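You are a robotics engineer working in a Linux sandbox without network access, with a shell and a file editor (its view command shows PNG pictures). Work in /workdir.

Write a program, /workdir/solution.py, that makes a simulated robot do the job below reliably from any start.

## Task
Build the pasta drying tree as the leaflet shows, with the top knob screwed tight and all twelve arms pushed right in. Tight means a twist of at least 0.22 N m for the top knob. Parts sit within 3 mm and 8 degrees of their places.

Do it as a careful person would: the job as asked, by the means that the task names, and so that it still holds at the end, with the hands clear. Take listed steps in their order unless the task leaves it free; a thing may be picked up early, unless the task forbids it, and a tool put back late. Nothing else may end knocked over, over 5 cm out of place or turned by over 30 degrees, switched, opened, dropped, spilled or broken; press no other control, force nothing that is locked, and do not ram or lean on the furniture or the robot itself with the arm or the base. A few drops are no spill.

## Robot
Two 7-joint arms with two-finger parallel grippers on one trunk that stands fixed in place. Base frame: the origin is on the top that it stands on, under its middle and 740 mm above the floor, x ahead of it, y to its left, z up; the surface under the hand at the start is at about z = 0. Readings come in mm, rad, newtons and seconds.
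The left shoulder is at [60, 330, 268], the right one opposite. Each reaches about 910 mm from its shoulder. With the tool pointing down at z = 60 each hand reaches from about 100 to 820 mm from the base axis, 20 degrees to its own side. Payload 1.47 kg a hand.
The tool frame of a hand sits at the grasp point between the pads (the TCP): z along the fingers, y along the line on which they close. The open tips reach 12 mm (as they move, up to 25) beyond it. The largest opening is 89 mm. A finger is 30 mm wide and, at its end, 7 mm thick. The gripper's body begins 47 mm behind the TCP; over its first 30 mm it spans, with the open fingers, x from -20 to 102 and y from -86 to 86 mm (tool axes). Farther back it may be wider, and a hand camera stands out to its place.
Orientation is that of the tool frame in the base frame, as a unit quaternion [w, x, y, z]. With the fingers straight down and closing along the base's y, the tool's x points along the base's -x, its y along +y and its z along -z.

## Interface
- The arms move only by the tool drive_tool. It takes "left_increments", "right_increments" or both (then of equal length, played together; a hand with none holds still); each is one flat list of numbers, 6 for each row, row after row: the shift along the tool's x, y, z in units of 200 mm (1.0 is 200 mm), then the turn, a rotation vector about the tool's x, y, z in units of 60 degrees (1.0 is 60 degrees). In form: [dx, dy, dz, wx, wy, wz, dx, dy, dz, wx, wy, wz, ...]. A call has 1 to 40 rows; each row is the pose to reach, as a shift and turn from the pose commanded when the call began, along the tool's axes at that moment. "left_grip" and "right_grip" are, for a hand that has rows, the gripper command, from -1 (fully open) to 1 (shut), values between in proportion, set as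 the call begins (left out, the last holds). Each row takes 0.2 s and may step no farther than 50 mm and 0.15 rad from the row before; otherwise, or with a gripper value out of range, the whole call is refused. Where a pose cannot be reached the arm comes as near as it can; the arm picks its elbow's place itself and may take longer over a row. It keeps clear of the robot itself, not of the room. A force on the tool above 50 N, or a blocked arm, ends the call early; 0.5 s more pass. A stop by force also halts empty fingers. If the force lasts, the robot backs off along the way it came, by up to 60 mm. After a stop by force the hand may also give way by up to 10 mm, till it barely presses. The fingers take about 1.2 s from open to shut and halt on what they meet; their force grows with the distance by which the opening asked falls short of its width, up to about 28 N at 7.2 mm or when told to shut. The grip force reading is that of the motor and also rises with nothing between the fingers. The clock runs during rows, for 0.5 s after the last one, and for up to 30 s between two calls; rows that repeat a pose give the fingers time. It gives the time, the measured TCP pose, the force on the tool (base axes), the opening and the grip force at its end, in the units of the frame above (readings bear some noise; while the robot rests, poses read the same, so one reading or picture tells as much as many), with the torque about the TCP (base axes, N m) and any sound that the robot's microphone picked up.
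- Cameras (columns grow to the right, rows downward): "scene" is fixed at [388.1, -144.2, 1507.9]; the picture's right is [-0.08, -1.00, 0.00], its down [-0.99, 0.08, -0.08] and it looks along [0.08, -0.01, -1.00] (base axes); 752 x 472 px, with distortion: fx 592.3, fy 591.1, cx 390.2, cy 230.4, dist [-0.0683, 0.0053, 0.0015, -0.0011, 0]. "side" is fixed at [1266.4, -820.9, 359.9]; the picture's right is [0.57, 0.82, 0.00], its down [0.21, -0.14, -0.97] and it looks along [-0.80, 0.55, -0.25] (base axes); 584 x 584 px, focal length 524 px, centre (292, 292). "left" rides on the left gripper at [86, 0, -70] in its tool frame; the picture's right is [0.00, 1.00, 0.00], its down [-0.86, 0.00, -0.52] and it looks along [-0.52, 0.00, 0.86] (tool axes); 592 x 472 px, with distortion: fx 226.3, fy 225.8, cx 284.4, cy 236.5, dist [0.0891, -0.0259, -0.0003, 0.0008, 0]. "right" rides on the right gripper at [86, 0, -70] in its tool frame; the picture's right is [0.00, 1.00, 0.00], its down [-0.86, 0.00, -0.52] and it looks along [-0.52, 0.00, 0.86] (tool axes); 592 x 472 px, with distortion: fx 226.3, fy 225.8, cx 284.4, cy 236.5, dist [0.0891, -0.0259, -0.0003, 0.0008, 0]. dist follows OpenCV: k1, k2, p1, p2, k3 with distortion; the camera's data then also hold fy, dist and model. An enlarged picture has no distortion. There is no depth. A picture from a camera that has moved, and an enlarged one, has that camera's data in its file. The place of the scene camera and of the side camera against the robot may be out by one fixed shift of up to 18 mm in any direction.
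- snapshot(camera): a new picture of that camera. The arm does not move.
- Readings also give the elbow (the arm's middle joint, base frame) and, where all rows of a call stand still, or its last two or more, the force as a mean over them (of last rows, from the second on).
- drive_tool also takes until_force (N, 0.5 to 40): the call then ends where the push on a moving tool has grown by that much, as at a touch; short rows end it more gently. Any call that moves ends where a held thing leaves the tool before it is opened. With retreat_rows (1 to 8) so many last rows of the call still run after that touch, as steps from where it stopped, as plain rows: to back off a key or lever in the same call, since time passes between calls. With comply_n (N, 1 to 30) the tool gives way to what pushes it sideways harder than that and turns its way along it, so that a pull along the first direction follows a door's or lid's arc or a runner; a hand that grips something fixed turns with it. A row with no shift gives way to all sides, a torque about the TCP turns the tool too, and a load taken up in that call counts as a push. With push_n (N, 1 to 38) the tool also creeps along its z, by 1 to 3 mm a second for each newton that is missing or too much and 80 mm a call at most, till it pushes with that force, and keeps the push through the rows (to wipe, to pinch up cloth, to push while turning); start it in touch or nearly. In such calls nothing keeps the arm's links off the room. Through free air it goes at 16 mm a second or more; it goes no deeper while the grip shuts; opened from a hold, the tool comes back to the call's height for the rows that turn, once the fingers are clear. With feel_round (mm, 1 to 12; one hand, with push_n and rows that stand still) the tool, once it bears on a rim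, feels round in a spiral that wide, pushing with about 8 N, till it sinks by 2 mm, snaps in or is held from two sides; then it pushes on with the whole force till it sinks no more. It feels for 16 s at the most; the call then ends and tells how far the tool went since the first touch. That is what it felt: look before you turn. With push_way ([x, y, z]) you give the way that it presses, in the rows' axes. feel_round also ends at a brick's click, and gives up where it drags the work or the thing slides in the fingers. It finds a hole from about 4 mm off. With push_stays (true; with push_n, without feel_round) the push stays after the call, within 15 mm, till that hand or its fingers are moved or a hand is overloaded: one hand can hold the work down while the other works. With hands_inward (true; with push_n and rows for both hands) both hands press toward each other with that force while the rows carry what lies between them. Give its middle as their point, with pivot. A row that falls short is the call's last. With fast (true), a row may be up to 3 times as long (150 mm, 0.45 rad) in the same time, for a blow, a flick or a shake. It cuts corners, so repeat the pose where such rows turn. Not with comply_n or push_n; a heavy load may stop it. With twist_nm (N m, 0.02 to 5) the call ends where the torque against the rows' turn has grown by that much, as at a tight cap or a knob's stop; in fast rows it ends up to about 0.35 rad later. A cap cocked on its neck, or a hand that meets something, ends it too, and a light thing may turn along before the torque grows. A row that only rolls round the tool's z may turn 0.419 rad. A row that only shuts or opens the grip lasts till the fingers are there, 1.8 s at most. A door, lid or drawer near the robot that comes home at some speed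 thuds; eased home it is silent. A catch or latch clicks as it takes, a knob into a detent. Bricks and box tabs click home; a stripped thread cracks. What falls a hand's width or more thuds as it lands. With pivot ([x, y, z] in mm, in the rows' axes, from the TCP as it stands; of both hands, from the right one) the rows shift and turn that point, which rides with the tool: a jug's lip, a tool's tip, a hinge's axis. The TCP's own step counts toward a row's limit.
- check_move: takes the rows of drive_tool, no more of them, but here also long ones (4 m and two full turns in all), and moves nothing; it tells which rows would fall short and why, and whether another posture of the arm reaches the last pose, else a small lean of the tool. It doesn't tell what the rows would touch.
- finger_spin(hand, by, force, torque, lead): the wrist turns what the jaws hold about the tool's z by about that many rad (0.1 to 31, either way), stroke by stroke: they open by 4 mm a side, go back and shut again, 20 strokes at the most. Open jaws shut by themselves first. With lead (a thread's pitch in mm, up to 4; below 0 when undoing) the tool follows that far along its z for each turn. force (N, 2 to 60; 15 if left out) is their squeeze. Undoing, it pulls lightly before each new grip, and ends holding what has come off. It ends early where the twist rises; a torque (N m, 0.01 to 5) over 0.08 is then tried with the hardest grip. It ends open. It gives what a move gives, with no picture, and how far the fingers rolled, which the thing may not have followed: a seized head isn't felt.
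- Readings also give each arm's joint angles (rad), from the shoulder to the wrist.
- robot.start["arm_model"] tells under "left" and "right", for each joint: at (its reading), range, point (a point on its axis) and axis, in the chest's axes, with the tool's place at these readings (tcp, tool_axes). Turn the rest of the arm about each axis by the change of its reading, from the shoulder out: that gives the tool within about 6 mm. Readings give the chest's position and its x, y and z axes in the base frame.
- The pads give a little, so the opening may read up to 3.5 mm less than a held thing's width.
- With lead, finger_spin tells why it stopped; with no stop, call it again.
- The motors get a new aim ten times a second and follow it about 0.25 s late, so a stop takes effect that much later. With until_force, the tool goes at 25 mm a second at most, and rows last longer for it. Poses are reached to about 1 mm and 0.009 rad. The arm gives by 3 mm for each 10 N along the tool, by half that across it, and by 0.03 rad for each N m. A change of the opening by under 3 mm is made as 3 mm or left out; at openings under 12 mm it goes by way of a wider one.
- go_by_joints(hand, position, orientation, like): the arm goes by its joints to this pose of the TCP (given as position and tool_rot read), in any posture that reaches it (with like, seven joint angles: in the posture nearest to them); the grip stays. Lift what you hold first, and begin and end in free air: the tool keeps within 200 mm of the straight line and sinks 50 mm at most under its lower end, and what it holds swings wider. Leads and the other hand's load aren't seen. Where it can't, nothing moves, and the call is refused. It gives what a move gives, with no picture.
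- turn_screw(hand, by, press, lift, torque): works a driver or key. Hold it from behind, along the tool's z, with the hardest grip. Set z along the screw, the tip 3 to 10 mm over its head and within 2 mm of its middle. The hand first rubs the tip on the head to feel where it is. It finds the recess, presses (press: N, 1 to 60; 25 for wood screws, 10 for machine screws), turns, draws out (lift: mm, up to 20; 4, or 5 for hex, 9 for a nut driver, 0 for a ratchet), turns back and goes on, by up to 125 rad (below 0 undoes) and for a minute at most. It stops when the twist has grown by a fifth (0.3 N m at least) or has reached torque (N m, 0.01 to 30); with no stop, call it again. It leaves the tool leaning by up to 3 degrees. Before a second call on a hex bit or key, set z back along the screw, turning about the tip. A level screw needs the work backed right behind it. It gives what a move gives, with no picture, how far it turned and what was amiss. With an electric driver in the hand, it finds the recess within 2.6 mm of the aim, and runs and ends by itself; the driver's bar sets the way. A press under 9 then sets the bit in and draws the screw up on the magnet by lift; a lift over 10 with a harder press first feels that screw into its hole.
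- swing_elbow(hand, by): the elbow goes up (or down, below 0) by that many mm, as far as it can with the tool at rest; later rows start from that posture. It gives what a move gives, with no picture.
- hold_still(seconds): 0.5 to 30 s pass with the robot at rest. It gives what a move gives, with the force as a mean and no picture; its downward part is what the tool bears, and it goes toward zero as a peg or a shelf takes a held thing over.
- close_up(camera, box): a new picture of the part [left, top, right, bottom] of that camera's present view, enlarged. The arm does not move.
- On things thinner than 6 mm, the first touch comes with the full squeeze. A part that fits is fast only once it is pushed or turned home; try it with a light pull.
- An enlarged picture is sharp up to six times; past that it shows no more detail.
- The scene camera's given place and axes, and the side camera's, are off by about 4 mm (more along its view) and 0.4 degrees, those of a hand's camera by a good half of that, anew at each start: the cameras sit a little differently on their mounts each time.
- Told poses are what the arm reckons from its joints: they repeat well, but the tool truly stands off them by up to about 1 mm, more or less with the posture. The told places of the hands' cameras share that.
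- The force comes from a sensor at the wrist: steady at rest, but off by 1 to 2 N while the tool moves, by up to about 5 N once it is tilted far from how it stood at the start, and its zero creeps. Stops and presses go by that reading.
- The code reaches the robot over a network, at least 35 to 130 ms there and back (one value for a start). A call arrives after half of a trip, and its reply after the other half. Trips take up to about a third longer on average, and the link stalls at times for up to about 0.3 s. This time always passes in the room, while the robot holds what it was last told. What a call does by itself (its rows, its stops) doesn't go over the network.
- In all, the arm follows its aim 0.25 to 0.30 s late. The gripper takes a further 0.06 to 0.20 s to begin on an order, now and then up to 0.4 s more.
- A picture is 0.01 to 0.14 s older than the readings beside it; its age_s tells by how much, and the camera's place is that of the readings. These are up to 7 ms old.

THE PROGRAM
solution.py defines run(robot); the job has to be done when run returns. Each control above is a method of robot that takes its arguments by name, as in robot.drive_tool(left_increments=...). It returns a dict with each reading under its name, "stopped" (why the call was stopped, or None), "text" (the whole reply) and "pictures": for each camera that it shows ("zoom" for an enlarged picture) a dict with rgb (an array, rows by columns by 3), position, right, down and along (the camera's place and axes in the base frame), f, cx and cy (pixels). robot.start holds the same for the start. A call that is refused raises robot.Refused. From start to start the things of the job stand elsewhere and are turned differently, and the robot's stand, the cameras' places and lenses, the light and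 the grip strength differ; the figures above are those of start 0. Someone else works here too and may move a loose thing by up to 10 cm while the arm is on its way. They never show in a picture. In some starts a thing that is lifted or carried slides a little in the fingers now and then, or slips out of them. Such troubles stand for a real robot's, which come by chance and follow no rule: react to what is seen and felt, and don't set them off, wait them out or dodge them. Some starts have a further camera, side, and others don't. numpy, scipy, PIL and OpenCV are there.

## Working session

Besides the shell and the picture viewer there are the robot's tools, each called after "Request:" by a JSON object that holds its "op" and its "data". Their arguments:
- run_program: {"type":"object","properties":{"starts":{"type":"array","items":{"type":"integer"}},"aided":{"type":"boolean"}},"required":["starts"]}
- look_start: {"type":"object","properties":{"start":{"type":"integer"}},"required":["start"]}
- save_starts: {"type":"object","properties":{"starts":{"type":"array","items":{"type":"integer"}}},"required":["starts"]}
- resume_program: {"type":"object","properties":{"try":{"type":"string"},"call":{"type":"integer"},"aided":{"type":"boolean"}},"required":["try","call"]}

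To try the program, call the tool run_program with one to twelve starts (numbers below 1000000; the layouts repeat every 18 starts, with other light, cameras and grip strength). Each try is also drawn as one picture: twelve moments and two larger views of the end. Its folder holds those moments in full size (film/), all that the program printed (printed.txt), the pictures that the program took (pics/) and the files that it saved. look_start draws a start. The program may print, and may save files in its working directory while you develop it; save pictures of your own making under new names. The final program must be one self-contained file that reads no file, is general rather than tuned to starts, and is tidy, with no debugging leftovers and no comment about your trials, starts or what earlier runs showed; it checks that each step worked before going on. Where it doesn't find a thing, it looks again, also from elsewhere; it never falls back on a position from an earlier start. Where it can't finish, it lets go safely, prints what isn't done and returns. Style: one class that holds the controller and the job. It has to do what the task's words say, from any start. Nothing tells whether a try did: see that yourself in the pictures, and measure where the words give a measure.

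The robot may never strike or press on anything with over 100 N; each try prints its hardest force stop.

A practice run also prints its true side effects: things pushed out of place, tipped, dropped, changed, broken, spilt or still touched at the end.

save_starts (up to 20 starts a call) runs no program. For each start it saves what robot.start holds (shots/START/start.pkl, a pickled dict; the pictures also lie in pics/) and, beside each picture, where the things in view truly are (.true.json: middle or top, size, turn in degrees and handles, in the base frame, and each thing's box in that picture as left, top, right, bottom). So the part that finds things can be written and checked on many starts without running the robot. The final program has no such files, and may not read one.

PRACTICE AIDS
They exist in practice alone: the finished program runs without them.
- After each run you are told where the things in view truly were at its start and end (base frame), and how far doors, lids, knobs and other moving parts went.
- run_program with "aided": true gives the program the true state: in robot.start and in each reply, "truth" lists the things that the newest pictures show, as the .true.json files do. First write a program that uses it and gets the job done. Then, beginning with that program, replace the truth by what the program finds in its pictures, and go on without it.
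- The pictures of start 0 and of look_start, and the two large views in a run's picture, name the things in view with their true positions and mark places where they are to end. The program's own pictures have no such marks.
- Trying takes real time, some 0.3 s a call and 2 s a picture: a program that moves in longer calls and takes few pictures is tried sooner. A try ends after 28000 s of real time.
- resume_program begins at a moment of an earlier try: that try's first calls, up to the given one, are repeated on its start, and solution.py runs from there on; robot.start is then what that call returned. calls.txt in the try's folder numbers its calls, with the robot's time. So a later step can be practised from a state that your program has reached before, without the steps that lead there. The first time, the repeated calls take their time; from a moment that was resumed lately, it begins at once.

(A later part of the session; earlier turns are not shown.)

```bash
cd /workdir && ls -la src dev tmp runs | head -120 && wc -l src/* && cat src/a_head.py src/b_geom.py src/b_parts.py
```

```text
dev:
total 40
drwxr-xr-x 3 agent agent 4096 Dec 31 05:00 .
drwxr-xr-x 9 agent agent 4096 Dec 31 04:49 ..
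drwxr-xr-x 2 agent agent 4096 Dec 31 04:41 __pycache__
-rw-r--r-- 1 agent agent 2427 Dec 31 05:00 dv.py
-rw-r--r-- 1 agent agent 3212 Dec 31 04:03 kin.py
-rw-r--r-- 1 agent agent 6453 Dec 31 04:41 lib.py
-rw-r--r-- 1 agent agent 1476 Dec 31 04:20 parts.py
-rw-r--r-- 1 agent agent 5979 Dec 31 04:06 vis.py

runs:
total 100
drwxr-xr-x 25 agent agent 4096 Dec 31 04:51 .
drwxr-xr-x  9 agent agent 4096 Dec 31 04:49 ..
drwxr-xr-x  4 agent agent 4096 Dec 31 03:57 002_start12
drwxr-xr-x  4 agent agent 4096 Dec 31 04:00 003_start12
drwxr-xr-x  4 agent agent 4096 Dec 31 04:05 004_start12
drwxr-xr-x  4 agent agent 4096 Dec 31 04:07 005_start12
drwxr-xr-x  4 agent agent 4096 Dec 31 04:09 006_start12
drwxr-xr-x  4 agent agent 4096 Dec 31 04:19 007_start12
drwxr-xr-x  4 agent agent 4096 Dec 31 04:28 008_start12
drwxr-xr-x  3 agent agent 4096 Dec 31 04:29 009_start12
drwxr-xr-x  4 agent agent 4096 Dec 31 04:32 010_start12
drwxr-xr-x  4 agent agent 4096 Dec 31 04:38 011_start12
drwxr-xr-x  4 agent agent 4096 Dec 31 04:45 012_start12
drwxr-xr-x  4 agent agent 4096 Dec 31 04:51 013_start18
drwxr-xr-x  4 agent agent 4096 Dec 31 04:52 013_start19
drwxr-xr-x  4 agent agent 4096 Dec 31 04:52 013_start20
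drwxr-xr-x  4 agent agent 4096 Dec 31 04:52 013_start21
drwxr-xr-x  4 agent agent 4096 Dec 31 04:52 013_start22
drwxr-xr-x  4 agent agent 4096 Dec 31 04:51 013_start23
drwxr-xr-x  4 agent agent 4096 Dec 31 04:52 013_start24
drwxr-xr-x  4 agent agent 4096 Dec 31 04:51 013_start25
drwxr-xr-x  4 agent agent 4096 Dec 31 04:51 013_start26
drwxr-xr-x  4 agent agent 4096 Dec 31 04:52 013_start27
drwxr-xr-x  4 agent agent 4096 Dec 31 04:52 013_start28
drwxr-xr-x  4 agent agent 4096 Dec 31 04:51 013_start35

src:
total 96
drwxr-xr-x 2 agent agent  4096 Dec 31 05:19 .
drwxr-xr-x 9 agent agent  4096 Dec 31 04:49 ..
-rw-r--r-- 1 agent agent  2018 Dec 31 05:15 a_head.py
-rw-r--r-- 1 agent agent  5958 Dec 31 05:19 b_geom.py
-rw-r--r-- 1 agent agent  3498 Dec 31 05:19 b_parts.py
-rw-r--r-- 1 agent agent  6975 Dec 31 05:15 c_find.py
-rw-r--r-- 1 agent agent  3296 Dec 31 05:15 c_room.py
-rw-r--r-- 1 agent agent  8154 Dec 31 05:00 c_vision.py
-rw-r--r-- 1 agent agent 14694 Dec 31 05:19 d_robot.py
-rw-r--r-- 1 agent agent 11314 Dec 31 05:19 e_see.py
-rw-r--r-- 1 agent agent 16335 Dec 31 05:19 f_job.py
-rw-r--r-- 1 agent agent  1485 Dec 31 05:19 g_arms.py
-rw-r--r-- 1 agent agent  1573 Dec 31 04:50 t_survey.py

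tmp:
total 79448
drwxr-xr-x 2 agent agent    4096 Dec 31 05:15 .
drwxr-xr-x 9 agent agent    4096 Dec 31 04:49 ..
-rw-r--r-- 1 agent agent  274043 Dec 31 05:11 a.png
-rw-r--r-- 1 agent agent 1674411 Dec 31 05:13 b.png
-rw-r--r-- 1 agent agent    1550 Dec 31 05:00 col.py
-rw-r--r-- 1 agent agent    1496 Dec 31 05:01 det.py
-rw-r--r-- 1 agent agent  362247 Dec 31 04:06 f00.png
-rw-r--r-- 1 agent agent  306035 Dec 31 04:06 f01.png
-rw-r--r-- 1 agent agent  324355 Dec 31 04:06 f02.png
-rw-r--r-- 1 agent agent  268818 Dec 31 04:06 f03.png
-rw-r--r-- 1 agent agent  279391 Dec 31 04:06 f04.png
-rw-r--r-- 1 agent agent  264711 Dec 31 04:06 f05.png
-rw-r--r-- 1 agent agent  273193 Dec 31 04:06 f06.png
-rw-r--r-- 1 agent agent  268151 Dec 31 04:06 f07.png
-rw-r--r-- 1 agent agent  266509 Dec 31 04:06 f08.png
-rw-r--r-- 1 agent agent  271064 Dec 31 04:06 f09.png
-rw-r--r-- 1 agent agent  297718 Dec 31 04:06 f10.png
-rw-r--r-- 1 agent agent  281505 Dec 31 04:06 f11.png
-rw-r--r-- 1 agent agent  284139 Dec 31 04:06 f12.png
-rw-r--r-- 1 agent agent  280159 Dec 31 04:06 f13.png
-rw-r--r-- 1 agent agent  274584 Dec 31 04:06 f14.png
-rw-r--r-- 1 agent agent  283879 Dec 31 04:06 f15.png
-rw-r--r-- 1 agent agent     887 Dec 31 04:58 fg.py
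-rw-r--r-- 1 agent agent     683 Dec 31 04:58 fg2.py
-rw-r--r-- 1 agent agent    2102 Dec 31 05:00 fg3.py
-rw-r--r-- 1 agent agent  195745 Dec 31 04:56 lay.png
-rw-r--r-- 1 agent agent    1393 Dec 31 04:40 lay.py
-rw-r--r-- 1 agent agent     462 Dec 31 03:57 m.py
-rw-r--r-- 1 agent agent    3113 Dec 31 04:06 meas.py
-rw-r--r-- 1 agent agent     642 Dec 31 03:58 mont.py
-rw-r--r-- 1 agent agent    1593 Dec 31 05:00 mounts.pkl
-rw-r--r-- 1 agent agent  627251 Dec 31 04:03 o0.png
-rw-r--r-- 1 agent agent  614897 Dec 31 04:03 o1.png
-rw-r--r-- 1 agent agent  648483 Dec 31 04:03 o2.png
-rw-r--r-- 1 agent agent  607753 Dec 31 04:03 o3.png
-rw-r--r-- 1 agent agent  582433 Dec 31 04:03 o4.png
-rw-r--r-- 1 agent agent  547076 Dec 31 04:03 o5.png
-rwxr-xr-x 1 agent agent     310 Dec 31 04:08 p.sh
-rw-r--r-- 1 agent agent    1894 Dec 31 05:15 pairs.py
-rw-r--r-- 1 agent agent 5210864 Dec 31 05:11 pts18.npy
-rw-r--r-- 1 agent agent 6092012 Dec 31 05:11 pts19.npy
-rw-r--r-- 1 agent agent 6257432 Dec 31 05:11 pts20.npy
-rw-r--r-- 1 agent agent 5394812 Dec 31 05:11 pts21.npy
-rw-r--r-- 1 agent agent 4861280 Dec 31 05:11 pts22.npy
-rw-r--r-- 1 agent agent 4637768 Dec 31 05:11 pts23.npy
-rw-r--r-- 1 agent agent 4365884 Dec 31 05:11 pts24.npy
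-rw-r--r-- 1 agent agent 4561496 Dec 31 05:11 pts25.npy
-rw-r--r-- 1 agent agent 4255676 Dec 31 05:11 pts26.npy
-rw-r--r-- 1 agent agent 5742884 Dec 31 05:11 pts27.npy
-rw-r--r-- 1 agent agent 5177972 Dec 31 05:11 pts28.npy
-rw-r--r-- 1 agent agent 4213976 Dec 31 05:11 pts35.npy
-rw-r--r-- 1 agent agent    1173 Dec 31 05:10 room.py
-rw-r--r-- 1 agent agent    1194 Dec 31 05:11 room2.py
-rw-r--r-- 1 agent agent 3428310 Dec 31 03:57 scenes0.png
-rw-r--r-- 1 agent agent 3296163 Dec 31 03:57 scenes1.png
-rw-r--r-- 1 agent agent 3327759 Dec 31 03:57 scenes2.png
-rw-r--r-- 1 agent agent     318 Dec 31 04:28 show.py
-rw-r--r-- 1 agent agent     783 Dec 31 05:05 sp.py
-rw-r--r-- 1 agent agent    2680 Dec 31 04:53 st.py
-rw-r--r-- 1 agent agent     285 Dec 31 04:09 state.pkl
-rw-r--r-- 1 agent agent     973 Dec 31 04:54 t.py
   35 src/a_head.py
  168 src/b_geom.py
   49 src/b_parts.py
  130 src/c_find.py
   60 src/c_room.py
  138 src/c_vision.py
  272 src/d_robot.py
  189 src/e_see.py
  295 src/f_job.py
   25 src/g_arms.py
   31 src/t_survey.py
 1392 total
"""Builds the pasta drying tree with two arms, guided by the hand cameras.

Lengths are in mm, forces in N; a pose is a 4 x 4 matrix in the base frame.
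A part's frame has its origin at the end that leads when it is fitted, and z along its axis.
"""
import cv2
import numpy as np
from scipy import ndimage
from scipy.spatial.transform import Rotation

HANDS = ('left', 'right')
OTHER = {'left': 'right', 'right': 'left'}
DEG = np.pi / 180
UP = np.array([0., 0., 1.])
FLOOR = -740.

# The arms: the left one mirrors the right one. The joints turn about z and y in turn.
MIRROR = {'left': np.array([-1., 1, -1, 1, -1, 1, -1]), 'right': np.ones(7)}
SHOULDER = {'left': np.array([60., 330, 268]), 'right': np.array([60., -330, 268])}
LINKS = np.array([[0, 0, 0], [0, 0, 0], [0, 0, 0], [52.5, 0, 293], [-77.5, 0, 342.5], [0, 0, 0], [-76, 0, 97],
                  [0, 0, 149.9]])
LOWEST = np.array([-3.054, -2.024, -3.054, -0.052, -3.054, -1.658, -3.054])
HIGHEST = np.array([3.054, 2.059, 3.054, 3.159, 3.054, 3.106, 3.054])
# Balls that cover an arm: link, x, y, z, radius. Link 7 is the tool.
ARM_BALLS = np.array([
    (0, 0, 0, -220, 62), (0, 0, 0, -150, 56), (0, 0, 0, -75, 56), (0, 0, 0, 0, 62), (1, 0, 80, 0, 64),
    (1, 0, 75, 70, 60), (1, 0, 35, 130, 60), (2, 0, 0, 190, 55), (2, 25, 0, 245, 58), (3, 0, 0, 0, 60),
    (3, 0, -80, 0, 60), (3, -40, -75, 60, 56), (3, -72, -35, 115, 56), (3, -77, 0, 170, 48), (4, 0, -25, -120, 46),
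    (4, 0, -65, -65, 42), (4, 0, -65, 0, 48), (5, 0, 0, 0, 54), (5, -40, 0, 0, 52), (5, -76, 0, 0, 52),
    (5, -76, 0, 50, 48), (7, 0, 0, -150, 46), (7, 0, 0, -112, 46), (7, 0, 20, -75, 32), (7, 0, -20, -75, 32),
    (7, -36, 0, -92, 28), (7, 88, 0, -74, 22), (7, 55, 0, -95, 16)], float)
# Capsules are rows of two ends and a radius.
MAST = np.array([(0, 0, 0, 0, 0, 40, 52), (60, 0, 85, -60, 0, 95, 36), (-25, 0, 100, -125, 0, 600, 24),
                 (-125, 0, 600, -100, 0, 790, 40)], float)
MAP_CORNER, MAP_CELL, MAP_SHAPE = np.array([-600., -1100, 0]), 10., (170, 180, 75)


def unit(v):
    v = np.asarray(v, float)
    return v / (np.linalg.norm(v, axis=-1, keepdims=True) + 1e-12)


def pose(p=(0, 0, 0), R=None):
    T = np.eye(4)
    T[:3, 3] = p
    if R is not None:
        T[:3, :3] = R
    return T


def shift(x=0., y=0., z=0.):
    return pose((x, y, z))


def turn(x=0., y=0., z=0.):
    return pose(R=Rotation.from_rotvec((x, y, z)).as_matrix())


def nudge(v):
    """The pose of a shift v[:3] and a rotation vector v[3:]."""
    return shift(*v[:3]) @ turn(*v[3:6])


def offset(T):
    """The shift and the rotation vector of a pose."""
    return np.r_[T[:3, 3], Rotation.from_matrix(T[:3, :3]).as_rotvec()]


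def inv(T):
    return pose(-T[:3, :3].T @ T[:3, 3], T[:3, :3].T)


def put(T, points):
    return np.asarray(points, float) @ T[:3, :3].T + T[:3, 3]


def heading(angle):
    return np.array([np.cos(angle), np.sin(angle), 0.])


def bearing(v):
    return np.arctan2(v[1], v[0])


def wrap(angle, period=2 * np.pi):
    return (angle + period / 2) % period - period / 2


def level(origin, axis):
    """The frame of a rod that starts at origin and runs along axis, with y upward."""
    z = unit(axis)
    x = unit(np.cross(UP, z))
    return pose(origin, np.c_[x, np.cross(z, x), z])


def downward(p, camera_side, lean=0.):
    """A tool pose at p with the fingers down, then leaning toward the side that the camera is on."""
    return pose(p) @ turn(z=camera_side) @ turn(x=np.pi) @ turn(y=lean)


def capsule_gaps(points, capsules):
    """The distance from each point to the nearest of the capsules."""
    a, d = capsules[:, :3], capsules[:, 3:6] - capsules[:, :3]
    length2 = (d * d).sum(1) + 1e-9
    along = points @ d.T - (a * d).sum(1)
    t = np.clip(along / length2, 0, 1)
    square = (points * points).sum(-1)[..., None] - 2 * points @ a.T + (a * a).sum(1) + t * (t * length2 - 2 * along)
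    return (np.sqrt(np.maximum(square, 0)) - capsules[:, 6]).min(-1)


def rotations(angles, axis):
    i, j = (axis + 1) % 3, (axis + 2) % 3
    R = np.zeros((len(angles), 3, 3))
    R[:, axis, axis] = 1
    R[:, i, i] = R[:, j, j] = np.cos(angles)
    R[:, j, i] = np.sin(angles)
    R[:, i, j] = -R[:, j, i]
    return R


def link_frames(hand, Q):
    """Origins and axes of the seven links and the tool, for each row of joint angles."""
    Q = np.atleast_2d(Q) * MIRROR[hand]
    P, R = np.zeros((len(Q), 8, 3)), np.zeros((len(Q), 8, 3, 3))
    p, axes = SHOULDER[hand], np.eye(3)
    for j in range(8):
        p = p + axes @ LINKS[j]
        axes = axes @ (rotations(Q[:, j], 2 - j % 2) if j < 7 else np.diag([-1., -1, 1]))
        P[:, j], R[:, j] = p, axes
    return P, R


def tool_pose(hand, q):
    P, R = link_frames(hand, q)
    return pose(P[0, 7], R[0, 7])


def jacobians(hand, P, R):
    axes = np.stack([R[:, j, :, 2 - j % 2] for j in range(7)], 1) * MIRROR[hand][:, None]
    return np.concatenate([np.cross(axes, P[:, 7:] - P[:, :7]), axes], 2).transpose(0, 2, 1)


def solve_joints(hand, T, samples=90):
    """All postures that put the tool at T, for evenly spaced angles of the last joint."""
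    q7 = np.linspace(LOWEST[6], HIGHEST[6], samples)
    R6 = T[:3, :3] @ rotations(np.pi - q7, 2)
    wrist = T[:3, 3] - LINKS[7, 2] * T[:3, 2] - R6 @ LINKS[6] - SHOULDER[hand]
    reach = np.linalg.norm(wrist, axis=1)
    upper, fore = np.linalg.norm(LINKS[3:5], axis=1)
    bend = (reach ** 2 - upper ** 2 - fore ** 2) / (2 * upper * fore)
    ok = np.abs(bend) < 1
    q7, R6, u = q7[ok], R6[ok], unit(wrist[ok])
    q4 = np.arccos(bend[ok]) + np.arctan2(np.abs(LINKS[3:5, 0]), LINKS[3:5, 2]).sum()
    R4 = rotations(q4, 1)
    u0 = unit(LINKS[3] + R4 @ LINKS[4])
    v0 = np.cross([0, 1, 0], u0)
    along = (R6[:, :, 1] * u).sum(1)
    across = R6[:, :, 1] - along[:, None] * u
    swivel = -(R4[:, :, 2] * u0).sum(1) * along / ((R4[:, :, 2] * v0).sum(1) * np.linalg.norm(across, axis=1) + 1e-12)
    ok = np.abs(swivel) < 1
    q4, q7, R4, R6, u, u0, v0, across, swivel = (a[ok] for a in (q4, q7, R4, R6, u, u0, v0, unit(across), swivel))
    found = []
    for side in (1, -1):
        v = swivel[:, None] * across + side * np.sqrt(1 - swivel[:, None] ** 2) * np.cross(u, across)
        R3 = np.stack([u, v, np.cross(u, v)], 2) @ np.stack([u0, v0, np.cross(u0, v0)], 1)
        M = (R3 @ R4).transpose(0, 2, 1) @ R6
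        q5, q6 = np.arctan2(-M[:, 0, 1], M[:, 1, 1]), np.arctan2(-M[:, 2, 0], M[:, 2, 2])
        for s in (1, -1):
            found.append(np.c_[np.arctan2(s * R3[:, 1, 2], s * R3[:, 0, 2]), s * np.arccos(np.clip(R3[:, 2, 2], -1, 1)),
                               np.arctan2(s * R3[:, 2, 1], -s * R3[:, 2, 0]), q4, q5, q6, q7])
    Q = np.vstack(found)
    return Q[((Q > LOWEST) & (Q < HIGHEST)).all(1)] * MIRROR[hand]


def follow(hand, Q, T):
    """Carries postures on to the tool pose T with the least joint motion; also tells which got there."""
    weights = np.array([1, 1, 1, 200, 200, 200.])
    for _ in range(12):
        P, R = link_frames(hand, Q)
        miss = np.c_[T[:3, 3] - P[:, 7], Rotation.from_matrix(T[:3, :3] @ R[:, 7].transpose(0, 2, 1)).as_rotvec()]
        miss *= weights
        there = np.abs(miss).max(1) < 1
        if there.all():
            break
        J = jacobians(hand, P, R) * weights[:, None]
        step = (J.transpose(0, 2, 1) @ np.linalg.solve(J @ J.transpose(0, 2, 1) + 25 * np.eye(6), miss[..., None]))[..., 0]
        Q = Q + step * np.minimum(1, .3 / (np.abs(step).max(1, keepdims=True) + 1e-9))
    return Q, there


def joint_room(Q):
    return np.minimum(Q - LOWEST, HIGHEST - Q)


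def fingertip(width):
    """How far the fingers reach beyond the TCP at some opening."""
    return 24.7 - 12.7 * (width / 89) ** 2


def beads(capsules):
    """Balls along capsules, as rows of centre and radius."""
    return np.vstack([np.zeros((0, 4))] + [np.linspace(c[[0, 1, 2, 6]], c[3:], int(np.linalg.norm(c[3:6] - c[:3]) / c[6]) + 2)
                                           for c in capsules])


def hole_frame(hole):
    """The frame of an arm's hole on the tree's axis, with z pointing outward. Odd holes are in the lower hub."""
    return level(UP * (223 if hole % 2 else 271), heading(hole * 30 * DEG))


def rod_grip(along, above, lean):
    """The tool's pose on a rod: over its y side, leaning so that fingers and camera face its leading end."""
    return shift(0, above, along) @ turn(x=90 * DEG + lean) @ turn(z=-90 * DEG)


# Solids are coaxial: low end, high end, radius, fillet, is it a hexagon. Holes: frame, radius, is it a hexagon.
ARM_HOLES = [(hole_frame(hole) @ shift(z=28.3), 6.2, False) for hole in range(12)]
SHAPES = dict(
    foot=dict(solids=[(0, 18, 85, 1, False), (18, 44, 18.8, 1, False)],
              holes=[(shift(z=44), 8.4, True), (shift(62, 0, 44), 5.6, False)]),
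    post=dict(solids=[(0, 25, 7.8, 1.5, True), (25, 190.5, 14, .7, False), (190.5, 265, 7, 1.2, True),
                      (265, 275, 3.8, 1, False)]),
    wand=dict(solids=[(0, 149, 5, 1, False), (149, 180, 8, 2, False)]),
    **{name: dict(solids=[(0, 28, 28.6, 1, False)],
                  holes=[(shift(z=28), 7.1, True)] + [(shift(z=-z) @ T, *rest) for T, *rest in ARM_HOLES[odd::2]])
       for name, z, odd in (('cherry', 209, 1), ('walnut', 257, 0))},
    spacer=dict(solids=[(0, 20, 15.8, .7, False)], holes=[(shift(z=20), 8.4, False)]),
    knob=dict(solids=[(0, 13, 12.7, .5, False), (13, 30, 17.6, 5, False)]),
    arm=dict(solids=[(0, 150, 6, 1, False)]))
# The places of the trunk's parts in the foot's frame, in the leaflet's order.
SEATS = dict(post=shift(z=19), wand=shift(62, 0, 18), cherry=shift(z=209), spacer=shift(z=237), walnut=shift(z=257),
             knob=shift(z=285))
CUP = dict(solids=[(0, 26, 9, .5, False)], holes=[(shift(z=26), 5.6, False)])
# Edges of the open fingers, and the hand camera's usual place, in the tool frame.
FINGER = np.array([[(11.9, 53.2, 14.3), (11.8, 49, 14.2)], [(11.8, 54.5, 12.2), (11.8, 54.6, -1.3)],
                   [(11.9, 55.5, -5.4), (11.9, 55.7, -23.5)], [(10.4, 44.4, 10.1), (-6.9, 44.4, 10)],
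                   [(-12.9, 44.2, 4.6), (-13, 44.2, -22.6)]])
FINGERS = dict(lines=np.vstack([FINGER, FINGER * [1, -1, 1]]))
CAMERA = shift(86, 0, -70) @ turn(y=-31.27 * DEG) @ turn(z=90 * DEG)
RODS = ('post', 'wand', 'arm')
# How each part stands out: weights for lightness, redness and blueness; the contrast; heights of what is spotted;
# how far from its middle or axis the two colours are taken; the least share of its edges that must show.
LOOKS = dict(foot=((.3, -1, 1), .45, [10], (64, 102), .65), post=((1, 0, 0), .25, [30.5, 14], (0, 20), .62),
             cherry=((0, 1, 0), .3, [14], (20, 39), .62), walnut=((-.6, -.5, 1), .35, [14], (20, 39), .72),
             wand=((0, 1, 0), .22, [20.5, 7], (0, 11), .6), arm=((1, 0, 0), .22, [22, 6], (0, 11), .7),
             spacer=((-1, 0, 0), .7, [20], (3, 12), .68), knob=((-.6, -.5, 1), .35, [18], (11, 26), .8))
MAP = np.stack(np.meshgrid(*(MAP_CORNER[i] + MAP_CELL * np.arange(MAP_SHAPE[i]) for i in (0, 1)), 0., indexing='ij'), -1)[:, :, 0]
ARM_GRIP = rod_grip(100, 12, 30 * DEG)
HOME = 12.3  # from the tree's axis to the inner end of an arm that is right in
# What the fingers take hold of: its width, their opening before, and the TCP's height on a standing part.
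GRIPS = dict(foot=(37.6, 56, 42), post=(28, 46, None), wand=(10, 26, None), cherry=(57.2, 73, 35), spacer=(31.6, 48, 28),
             walnut=(57.2, 73, 30), knob=(35.2, 51, 36), arm=(12, 24, None))
```

```bash
cd /workdir && cat src/c_vision.py src/c_find.py src/c_room.py
```

```text
def pixels(picture, points):
    """Where points of the base frame show in a picture."""
    C = put(inv(picture['eye']), points)
    x, y = (C[..., i] / np.maximum(C[..., 2], 1) for i in (0, 1))
    if 'dist' in picture:
        k1, k2, p1, p2, k3 = picture['dist']
        r = np.minimum(x * x + y * y, 3)
        s = 1 + k1 * r + k2 * r ** 2 + k3 * r ** 3
        x, y = x * s + 2 * p1 * x * y + p2 * (r + 2 * x * x), y * s + p1 * (r + 2 * y * y) + 2 * p2 * x * y
    return np.stack([picture['cx'] + picture['f'] * x, picture['cy'] + picture.get('fy', picture['f']) * y], -1)


def sample(image, at):
    return cv2.remap(image, np.float32(at), None, cv2.INTER_LINEAR, borderMode=cv2.BORDER_REPLICATE)


def in_sight(picture, points):
    """Tells which points lie within a picture and not behind the robot."""
    at, eye, balls = pixels(picture, points), picture['eye'][:3, 3], picture['blockers']
    rays, centres = points - eye, balls[:, :3] - eye
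    dot = unit(rays) @ centres.T
    along = np.clip(dot, 0, np.linalg.norm(rays, axis=-1)[..., None])
    return (((centres ** 2).sum(1) + along * (along - 2 * dot) > balls[:, 3] ** 2).all(-1)
            & (at > 4).all(-1) & (at < np.array(picture['rgb'].shape[1::-1]) - 5).all(-1)
            & (rays @ picture['eye'][:3, 1] < .74 * (rays @ picture['eye'][:3, 2])))


def rim(radius, hexagon, n):
    """Points round a circle or a hexagon, and the directions of the line there."""
    if hexagon:
        corners = np.array([heading(k * 60 * DEG) for k in range(7)]) * radius / np.cos(30 * DEG)
        sides = np.diff(corners, axis=0)
        points = corners[:6, None] + sides[:, None] * np.linspace(.2, .8, n // 6)[:, None]
        return points.reshape(-1, 3), np.repeat(unit(sides), n // 6, 0)
    a = (np.arange(n) + .5) * 2 * np.pi / n
    return np.c_[np.cos(a), np.sin(a), 0 * a] * radius, np.c_[-np.sin(a), np.cos(a), 0 * a]


def covered(shape, eye, points):
    """Tells which points a shape hides from the eye; all in the shape's frame."""
    hidden, rays = np.zeros(len(points), bool), eye - points + 1e-9
    for low, high, radius, fillet, _ in shape.get('solids', ()):
        skin = .3 + .4 * fillet
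        first, last = np.sort([(low + skin - points[:, 2]) / rays[:, 2], (high - skin - points[:, 2]) / rays[:, 2]], 0)
        first, last = np.maximum(first, 0), np.minimum(last, 1)
        t = np.clip(-(points * rays)[:, :2].sum(1) / (rays[:, :2] ** 2).sum(1), first, last)
        hidden |= (first < last) & (np.linalg.norm((points + t[:, None] * rays)[:, :2], axis=1) < radius - skin)
    return hidden


def outline(shape, eye):
    """Points on the edges that a shape shows to the eye, and the edges' directions; all in the shape's frame."""
    edges = [(np.linspace(a, b, 12), np.tile(unit(b - a), (12, 1))) for a, b in shape.get('lines', ())]
    away, toward = np.hypot(*eye[:2]), bearing(eye)
    for low, high, radius, fillet, hexagon in shape.get('solids', ()):
        if hexagon:
            corners = np.arange(6) * 60 * DEG
            front = away * np.cos(toward - corners - 30 * DEG) > radius
            flanks = [heading(a) * radius / np.cos(30 * DEG) for a in corners[front != np.roll(front, 1)]]
        else:
            flanks = [heading(toward + side * np.arccos(radius / away)) * radius for side in (1, -1) if away > radius]
        heights = np.linspace(low + fillet + .5, high - fillet - .5, int(np.clip((high - low) / 3, 6, 40)))
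        edges += [(flank + heights[:, None] * UP, np.tile(UP, (len(heights), 1))) for flank in flanks]
        for z, side in ((low + fillet, -1), (high - fillet, 1)):
            points, along = rim(radius - fillet, hexagon, 48 if radius < 25 else 96)
            points[:, 2] = z
            outward, normal = np.cross(along, UP), unit(np.cross(along, eye - points))
            normal *= np.sign((normal * (outward + side * UP)).sum(1))[:, None]
            grazed = ((normal * outward).sum(1) > -1e-3) & (normal[:, 2] * side > -1e-3)
            edges.append(((points + fillet * normal)[grazed], along[grazed]))
    for T, radius, hexagon in shape.get('holes', ()):
        if unit(eye - T[:3, 3]) @ T[:3, 2] > .25:
            points, along = rim(radius, hexagon, 36)
            edges.append((put(T, points), along @ T[:3, :3].T))
    return tuple(np.vstack(part) for part in zip(*edges))


def fit(scene, sigma, search=True):
    """Adjusts parameters till the edges of a scene lie on the edges in its pictures.

    scene(x) lists (shape, pose, picture); sigma tells how far each parameter may be from zero.
    Returns the parameters and, for each entry of the scene, the share of its edges that were found."""
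    sigma, random = np.array(sigma, float), np.random.default_rng(0)
    n = len(sigma)
    x = np.zeros(n)
    for stage in range(-2 * search, 4):
        entries, moved = scene(x * sigma), [scene((x + 1e-3 * e) * sigma) for e in np.eye(n)]
        J, probes = [], []
        for i, (shape, T, picture) in enumerate(entries):
            eye = picture['eye'][:3, 3]
            points, along = outline(shape, put(inv(T), eye))
            seen = in_sight(picture, put(T, points))
            for other, S, shown_in in entries:
                if shown_in is picture:
                    seen &= ~covered(other, put(inv(S), eye), put(inv(S) @ T, points))
            points, along = points[seen], along[seen]
            at = pixels(picture, put(T, points))
            tangent = unit(pixels(picture, put(T, points + .1 * along)) - at)
            normal = tangent[:, ::-1] * [1, -1]
            J.append(np.stack([((pixels(m[i][2], put(m[i][1], points)) - at) * normal).sum(1) * 1e3 for m in moved], 1))
            probes.append((picture, at, tangent, normal))
        owner, J = np.repeat(np.arange(len(J)), [len(j) for j in J]), np.vstack(J)
        if len(J) < 12:
            return x * sigma, np.zeros(len(entries))
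        spread = (1, .4, 0)[min(stage + 2, 2)]
        span = int(np.clip(2.5 * spread * np.linalg.norm(J, axis=1).max(), 8, 120))
        steps, rows = np.arange(-span, span + 1.), np.arange(len(J))
        profiles = np.vstack([sum(sample(picture['log'], (at + a * tangent)[:, None] + normal[:, None] * steps[:, None])
                                  for a in (-2, 0, 2)) / 3 for picture, at, tangent, normal in probes if len(at)])
        slope = np.linalg.norm(ndimage.gaussian_filter1d(profiles, 1., axis=1, order=1, mode='nearest'), axis=2)
        edge = slope / (slope + .05)
        if spread:
            best, scatter = np.zeros(n), np.eye(n) * spread ** 2
            for blur in (span / 16, span / 32, 1, .7):
                trials = np.vstack([best, random.multivariate_normal(best, scatter, 1200)])
                columns = np.clip(np.rint(trials @ J.T) + span, 0, 2 * span).astype(int)
                score = (ndimage.gaussian_filter1d(edge, max(blur, .7), axis=1)[rows, columns].mean(1)
                         - .002 * ((trials + x) ** 2).sum(1))
                elite = trials[np.argsort(-score)[:25]]
                best, scatter = elite[0], np.cov(elite.T).reshape(n, n) * 1.5 + np.eye(n) * 1e-6
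            x = x + best
            continue
        width = 3 if stage < 2 else 2
        j = np.argmax((slope * np.exp(-.5 * (steps / width) ** 2))[:, 1:-1], 1) + 1
        for _ in range(2):
            j = np.clip(j + np.sign(slope[rows, j + 1] - slope[rows, j - 1]).astype(int)
                        * (np.maximum(slope[rows, j + 1], slope[rows, j - 1]) > slope[rows, j]), 1, 2 * span - 1)
        a, b, c = slope[rows, j - 1], slope[rows, j], slope[rows, j + 1]
        gap = steps[j] + np.clip(.5 * (a - c) / np.minimum(a - 2 * b + c, -1e-9), -.5, .5)
        trust, change = edge[rows, j] * (b >= np.maximum(a, c)), np.zeros(n)
        for _ in range(4):
            weighted = J.T * trust / (1 + ((gap - J @ change) * 2 / width) ** 2) ** 2
            change = np.linalg.solve(weighted @ J + 2 * np.eye(n), weighted @ gap - 2 * x)
        x = x + change
    found = (np.abs(gap - J @ change) < 1.5) & (trust > .2)
    return x * sigma, np.bincount(owner, found, len(entries)) / np.maximum(np.bincount(owner, None, len(entries)), 20)


def tint(picture, points):
    """Lightness, redness and blueness at some points, as logarithms."""
    red, green, blue = np.moveaxis(sample(picture['log'], pixels(picture, points)), -1, 0)
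    return np.stack([green, red - green, blue - green], -1)


def top_view(picture, middle, radius, height):
    """The tints of a level square in cells of 2 mm, which cells are seen well, and the cells' places."""
    span = np.arange(-radius, radius, 2.)
    places = np.stack([*np.meshgrid(middle[0] + span, middle[1] + span, indexing='ij'), np.full((len(span),) * 2, height)], -1)
    coarse = places[2::4, 2::4]
    seen = in_sight(picture, coarse) & (unit(coarse - picture['eye'][:3, 3])[..., 2] < -.62)
    return tint(picture, places), cv2.resize(np.uint8(seen), (len(span),) * 2, interpolation=cv2.INTER_NEAREST) > 0, places


def peaks(score, least, apart):
    """The highest local maxima of an array, highest first."""
    tops = np.argwhere((score > least) & (score == ndimage.maximum_filter(score, apart)))
    return sorted(map(tuple, tops), key=lambda index: -score[index])[:24]


def spot_rods(feature, seen, width, length, beside):
    """Cells and headings of the bars that stand out to both sides all along their length."""
    size, side = feature.shape[::-1], round(beside / 2)
    best, headings = np.zeros(feature.shape), np.zeros(feature.shape)
    for degrees in range(0, 180, 4):
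        M = cv2.getRotationMatrix2D((size[0] / 2, size[1] / 2), 90 - degrees, 1)
        turned = cv2.warpAffine(np.float32(np.dstack([feature, seen])), M, size)
        inner, outer = (cv2.blur(turned[..., 0], (7, n)) for n in (int(width / 8) * 2 + 1, 1))
        ridge = inner - np.maximum(np.roll(outer, side, 0), np.roll(outer, -side, 0))
        score = cv2.blur(np.tanh(1.5 * ridge) * turned[..., 1], (int(length / 4) * 2 + 1, 1))
        score = cv2.warpAffine(score, M, size, flags=cv2.WARP_INVERSE_MAP | cv2.INTER_LINEAR)
        headings[score > best] = degrees * DEG
        best = np.maximum(best, score)
    return [(cell, headings[cell]) for cell in peaks(ndimage.gaussian_filter(best, .7), .4, 9)]


def spot_discs(feature, seen, radii):
    """Cells in the middle of the discs that stand out nearly all round."""
    smooth = cv2.GaussianBlur(feature, (0, 0), .7 + radii[0] / 16)
    inner, outer = (np.array([np.roll(smooth, np.rint(heading(k * 30 * DEG)[:2] * r / 2).astype(int), (0, 1))
                              for k in range(12)]) for r in radii)
    return [(cell, 0.) for cell in peaks(np.sort(inner - outer, 0)[1:7].mean(0) * seen, .4, int(radii[1]))]


def bulk(name):
    """The two ends and the radius of a part's largest piece."""
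    return max(SHAPES[name]['solids'], key=lambda solid: (solid[1] - solid[0]) * solid[2] ** 2)[:3]


def length(name):
    return SHAPES[name]['solids'][-1][1]


def middle(name, T):
    return put(T, UP * length(name) / 2)


def capsule(name, T):
    """A capsule that roughly covers a part."""
    return np.r_[put(T, [4 * UP, (length(name) - 4) * UP]).ravel(), max(solid[2] for solid in SHAPES[name]['solids'])]


def cover(name):
    """Balls that cover a part, as rows of centre and radius."""
    if name == 'foot':
        return np.c_[rim(70, False, 18)[0] + 9 * UP, np.full(18, 17)]
    return np.array([(0, 0, z, radius + 2) for low, high, radius, _, _ in SHAPES[name]['solids']
                     for z in np.linspace(low, high, int((high - low) / max(radius, 10)) + 3)[1:-1]])


def lying(name, T, x):
    """Moves a part on the table: by x and y, about the vertical and, where x goes on, by height and pitch."""
    x, half = np.r_[x, 0, 0], shift(z=length(name) / 2)
    about = turn(y=x[2]) @ turn(x=x[4]) if name in RODS else turn(z=x[2])
    return shift(x[0], x[1], x[3]) @ T @ half @ about @ inv(half)


def looks_like(picture, name, T, ends=False):
    """Tells whether a part's colour differs from its surroundings as it should, with wood all round."""
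    weights, contrast, _, radii, _ = LOOKS[name]
    low, high, radius = bulk(name)
    if name in RODS:
        rings = [np.linspace((x, 0, low + 4), (x, 0, high - 4), 36) for x in (0, radii[1], -radii[1])]
    else:
        rings = [rim(r, False, 36)[0] + UP * high for r in radii]
    far = rim(length(name) / 2 + 20 if name in RODS else radius + 22, False, 36)[0]
    points = np.array([put(T, ring) for ring in rings] + [far + middle(name, T)])
    tints, seen = tint(picture, points), in_sight(picture, points)
    if seen[:-1].mean() < .9 or not seen[-1].any() or np.percentile((tints[-1] @ (0, 1, -1))[seen[-1]], 65) < .25:
        return False
    step = ((tints[0] - tints[1:-1]) @ weights).mean(0) / contrast
    return np.percentile(step, 40) > .55 and (not ends or min(step[:3].mean(), step[-3:].mean()) > .2)


def find_parts(picture, names, centre, radius):
    """Lists name, pose and certainty of the loose parts that a picture shows whole, around a point."""
    tints, seen, places = top_view(picture, centre, radius, 20.)
    eye, found = picture['eye'][:3, 3], []
    for name in (name for name in LOOKS if name in names):
        weights, contrast, heights, radii, least = LOOKS[name]
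        low, high, size = bulk(name)
        feature = np.float32(tints @ weights) / contrast
        spots = spot_rods(feature, seen, 2 * size, high - low, radii[1]) if name in RODS else spot_discs(feature, seen, radii)
        for cell, angle in spots:
            if found and capsule_gaps(places[cell][None], np.array([capsule(*f[:2]) for f in found])) < 4:
                continue
            guesses = []
            for height in heights:
                at = eye + (places[cell] - eye) * (eye[2] - height) / (eye[2] - 20)
                ways = (1,) if name == 'arm' else (1, -1)
                guesses += [level(at, way * heading(angle)) @ shift(z=-(low + high) / 2) for way in ways
                            ] if name in RODS else [shift(*at[:2])]
            if name == 'foot':
                ring = put(guesses[0], rim(62, False, 72)[0] + 36 * UP)
                yellow = ndimage.uniform_filter1d(-tint(picture, ring[None])[0, :, 2], 3, mode='wrap')
                guesses = [guesses[0] @ turn(z=(np.argmax(yellow) + .5) * 5 * DEG)]
            fits = []
            for guess in (guess for guess in guesses if looks_like(picture, name, guess)):
                sigma = [5, 5, .04] if name in RODS else [5, 5, .05 if name == 'foot' else .3]
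                x, share = fit(lambda x: [(SHAPES[name], lying(name, guess, x), picture)], sigma)
                fits.append((name, lying(name, guess, x), share[0]))
            _, T, share = max(fits, key=lambda f: f[2], default=(name, None, 0))
            if share > least and looks_like(picture, name, T, name in RODS):
                around = outline(SHAPES[name], put(inv(T), eye))[0]
                if in_sight(picture, put(T, np.vstack([around, UP * [[-8], [length(name) + 8]]]))).all():
                    found.append((name, T, share))
    return found


def stereo(a, b):
    """The points that two pictures, taken side by side, show alike."""
    base = b['eye'][:3, 3] - a['eye'][:3, 3]
    x = unit(base)
    y = unit(np.cross(a['eye'][:3, 2], x))
    focus, width, height, most = 240., 640, 500, 112
    u, v = np.meshgrid(np.arange(width + most, dtype=float), np.arange(height, dtype=float))
    rays = np.dstack([(u - most - width / 2) / focus, (v - height / 2) / focus, np.ones_like(u)]) @ [x, y, np.cross(x, y)]
    views = [sample(cv2.GaussianBlur(p['rgb'], (0, 0), .7), pixels(p, p['eye'][:3, 3] + 100 * rays)) for p in (a, b)]
    apart = cv2.StereoSGBM_create(0, most, 5, P1=600, P2=4000, disp12MaxDiff=1, uniquenessRatio=10, speckleWindowSize=150,
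                                  speckleRange=1, mode=cv2.STEREO_SGBM_MODE_HH).compute(*views) / 16
    grey = [np.float32(view.mean(2)) for view in views]
    first, second = (cv2.Sobel(g, cv2.CV_32F, 1, 0) / 8 for g in (grey[0], sample(grey[1], np.dstack([u - apart, v]))))
    both, power, other = (cv2.blur(p, (7, 7)) for p in (first * second, first ** 2, second ** 2))
    sure = (apart > 12) & (both > .8 * np.sqrt(np.abs(power * other))) & (power > .3)
    points = a['eye'][:3, 3] + rays[sure] * (focus * np.linalg.norm(base) / apart[sure])[:, None]
    for picture in (a, b):
        wide = dict(picture, blockers=picture['blockers'] * [1, 1, 1, 1.3])
        points = points[in_sight(wide, points + 15 * unit(points - picture['eye'][:3, 3]))]
    return points


def cell_counts(points):
    """How many points lie over each cell of the map."""
    bounds = [MAP_CORNER[i] + MAP_CELL * (np.arange(MAP_SHAPE[i] + 1) - .5) for i in (0, 1)]
    return np.histogram2d(points[:, 0], points[:, 1], bounds)[0]


def hull(cells):
    """The convex hull of some cells of the map."""
    filled = np.zeros(cells.shape, np.uint8)
    if cells.any():
        cv2.fillConvexPoly(filled, cv2.convexHull(np.int32(np.argwhere(cells)[:, ::-1])), 1)
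    return filled > 0


def level_cells(points, height, tolerance, least):
    """The cells that belong to wide surfaces at some height."""
    dense = ndimage.uniform_filter(cell_counts(points[np.abs(points[:, 2] - height) < tolerance]), 3) > least
    return large(ndimage.binary_opening(dense, iterations=1), 150)


def large(cells, least):
    groups = ndimage.label(ndimage.binary_dilation(cells, iterations=2))[0]
    return cells & (np.bincount(groups.ravel(), cells.ravel())[groups] >= least)


def height_map(points, known):
    """The height of what stands taller than the loose parts. A wall may stand wherever no table or floor was seen."""
    tall = points[(points[:, 2] > 65) & (points[:, 2] < 700)]
    above, below = (ndimage.gaussian_filter(cell_counts(p), 1) for p in (tall, points[np.abs(points[:, 2] - 10) < 30]))
    heights = np.zeros(MAP_SHAPE[:2])
    for z in range(65, 700, 15):
        heights[ndimage.gaussian_filter(cell_counts(tall[tall[:, 2] > z]), 1) > 1.2] = z + 15
    heights = ndimage.grey_dilation(ndimage.grey_closing(heights * large((heights > 0) & (above > below), 30), 7), 3)
    seen = ndimage.binary_erosion(hull(level_cells(points, 0, 12, 2) | level_cells(points, FLOOR, 60, 1)), iterations=2,
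                                  border_value=1)
    return np.where(hull(seen | known), heights, 2000)
```

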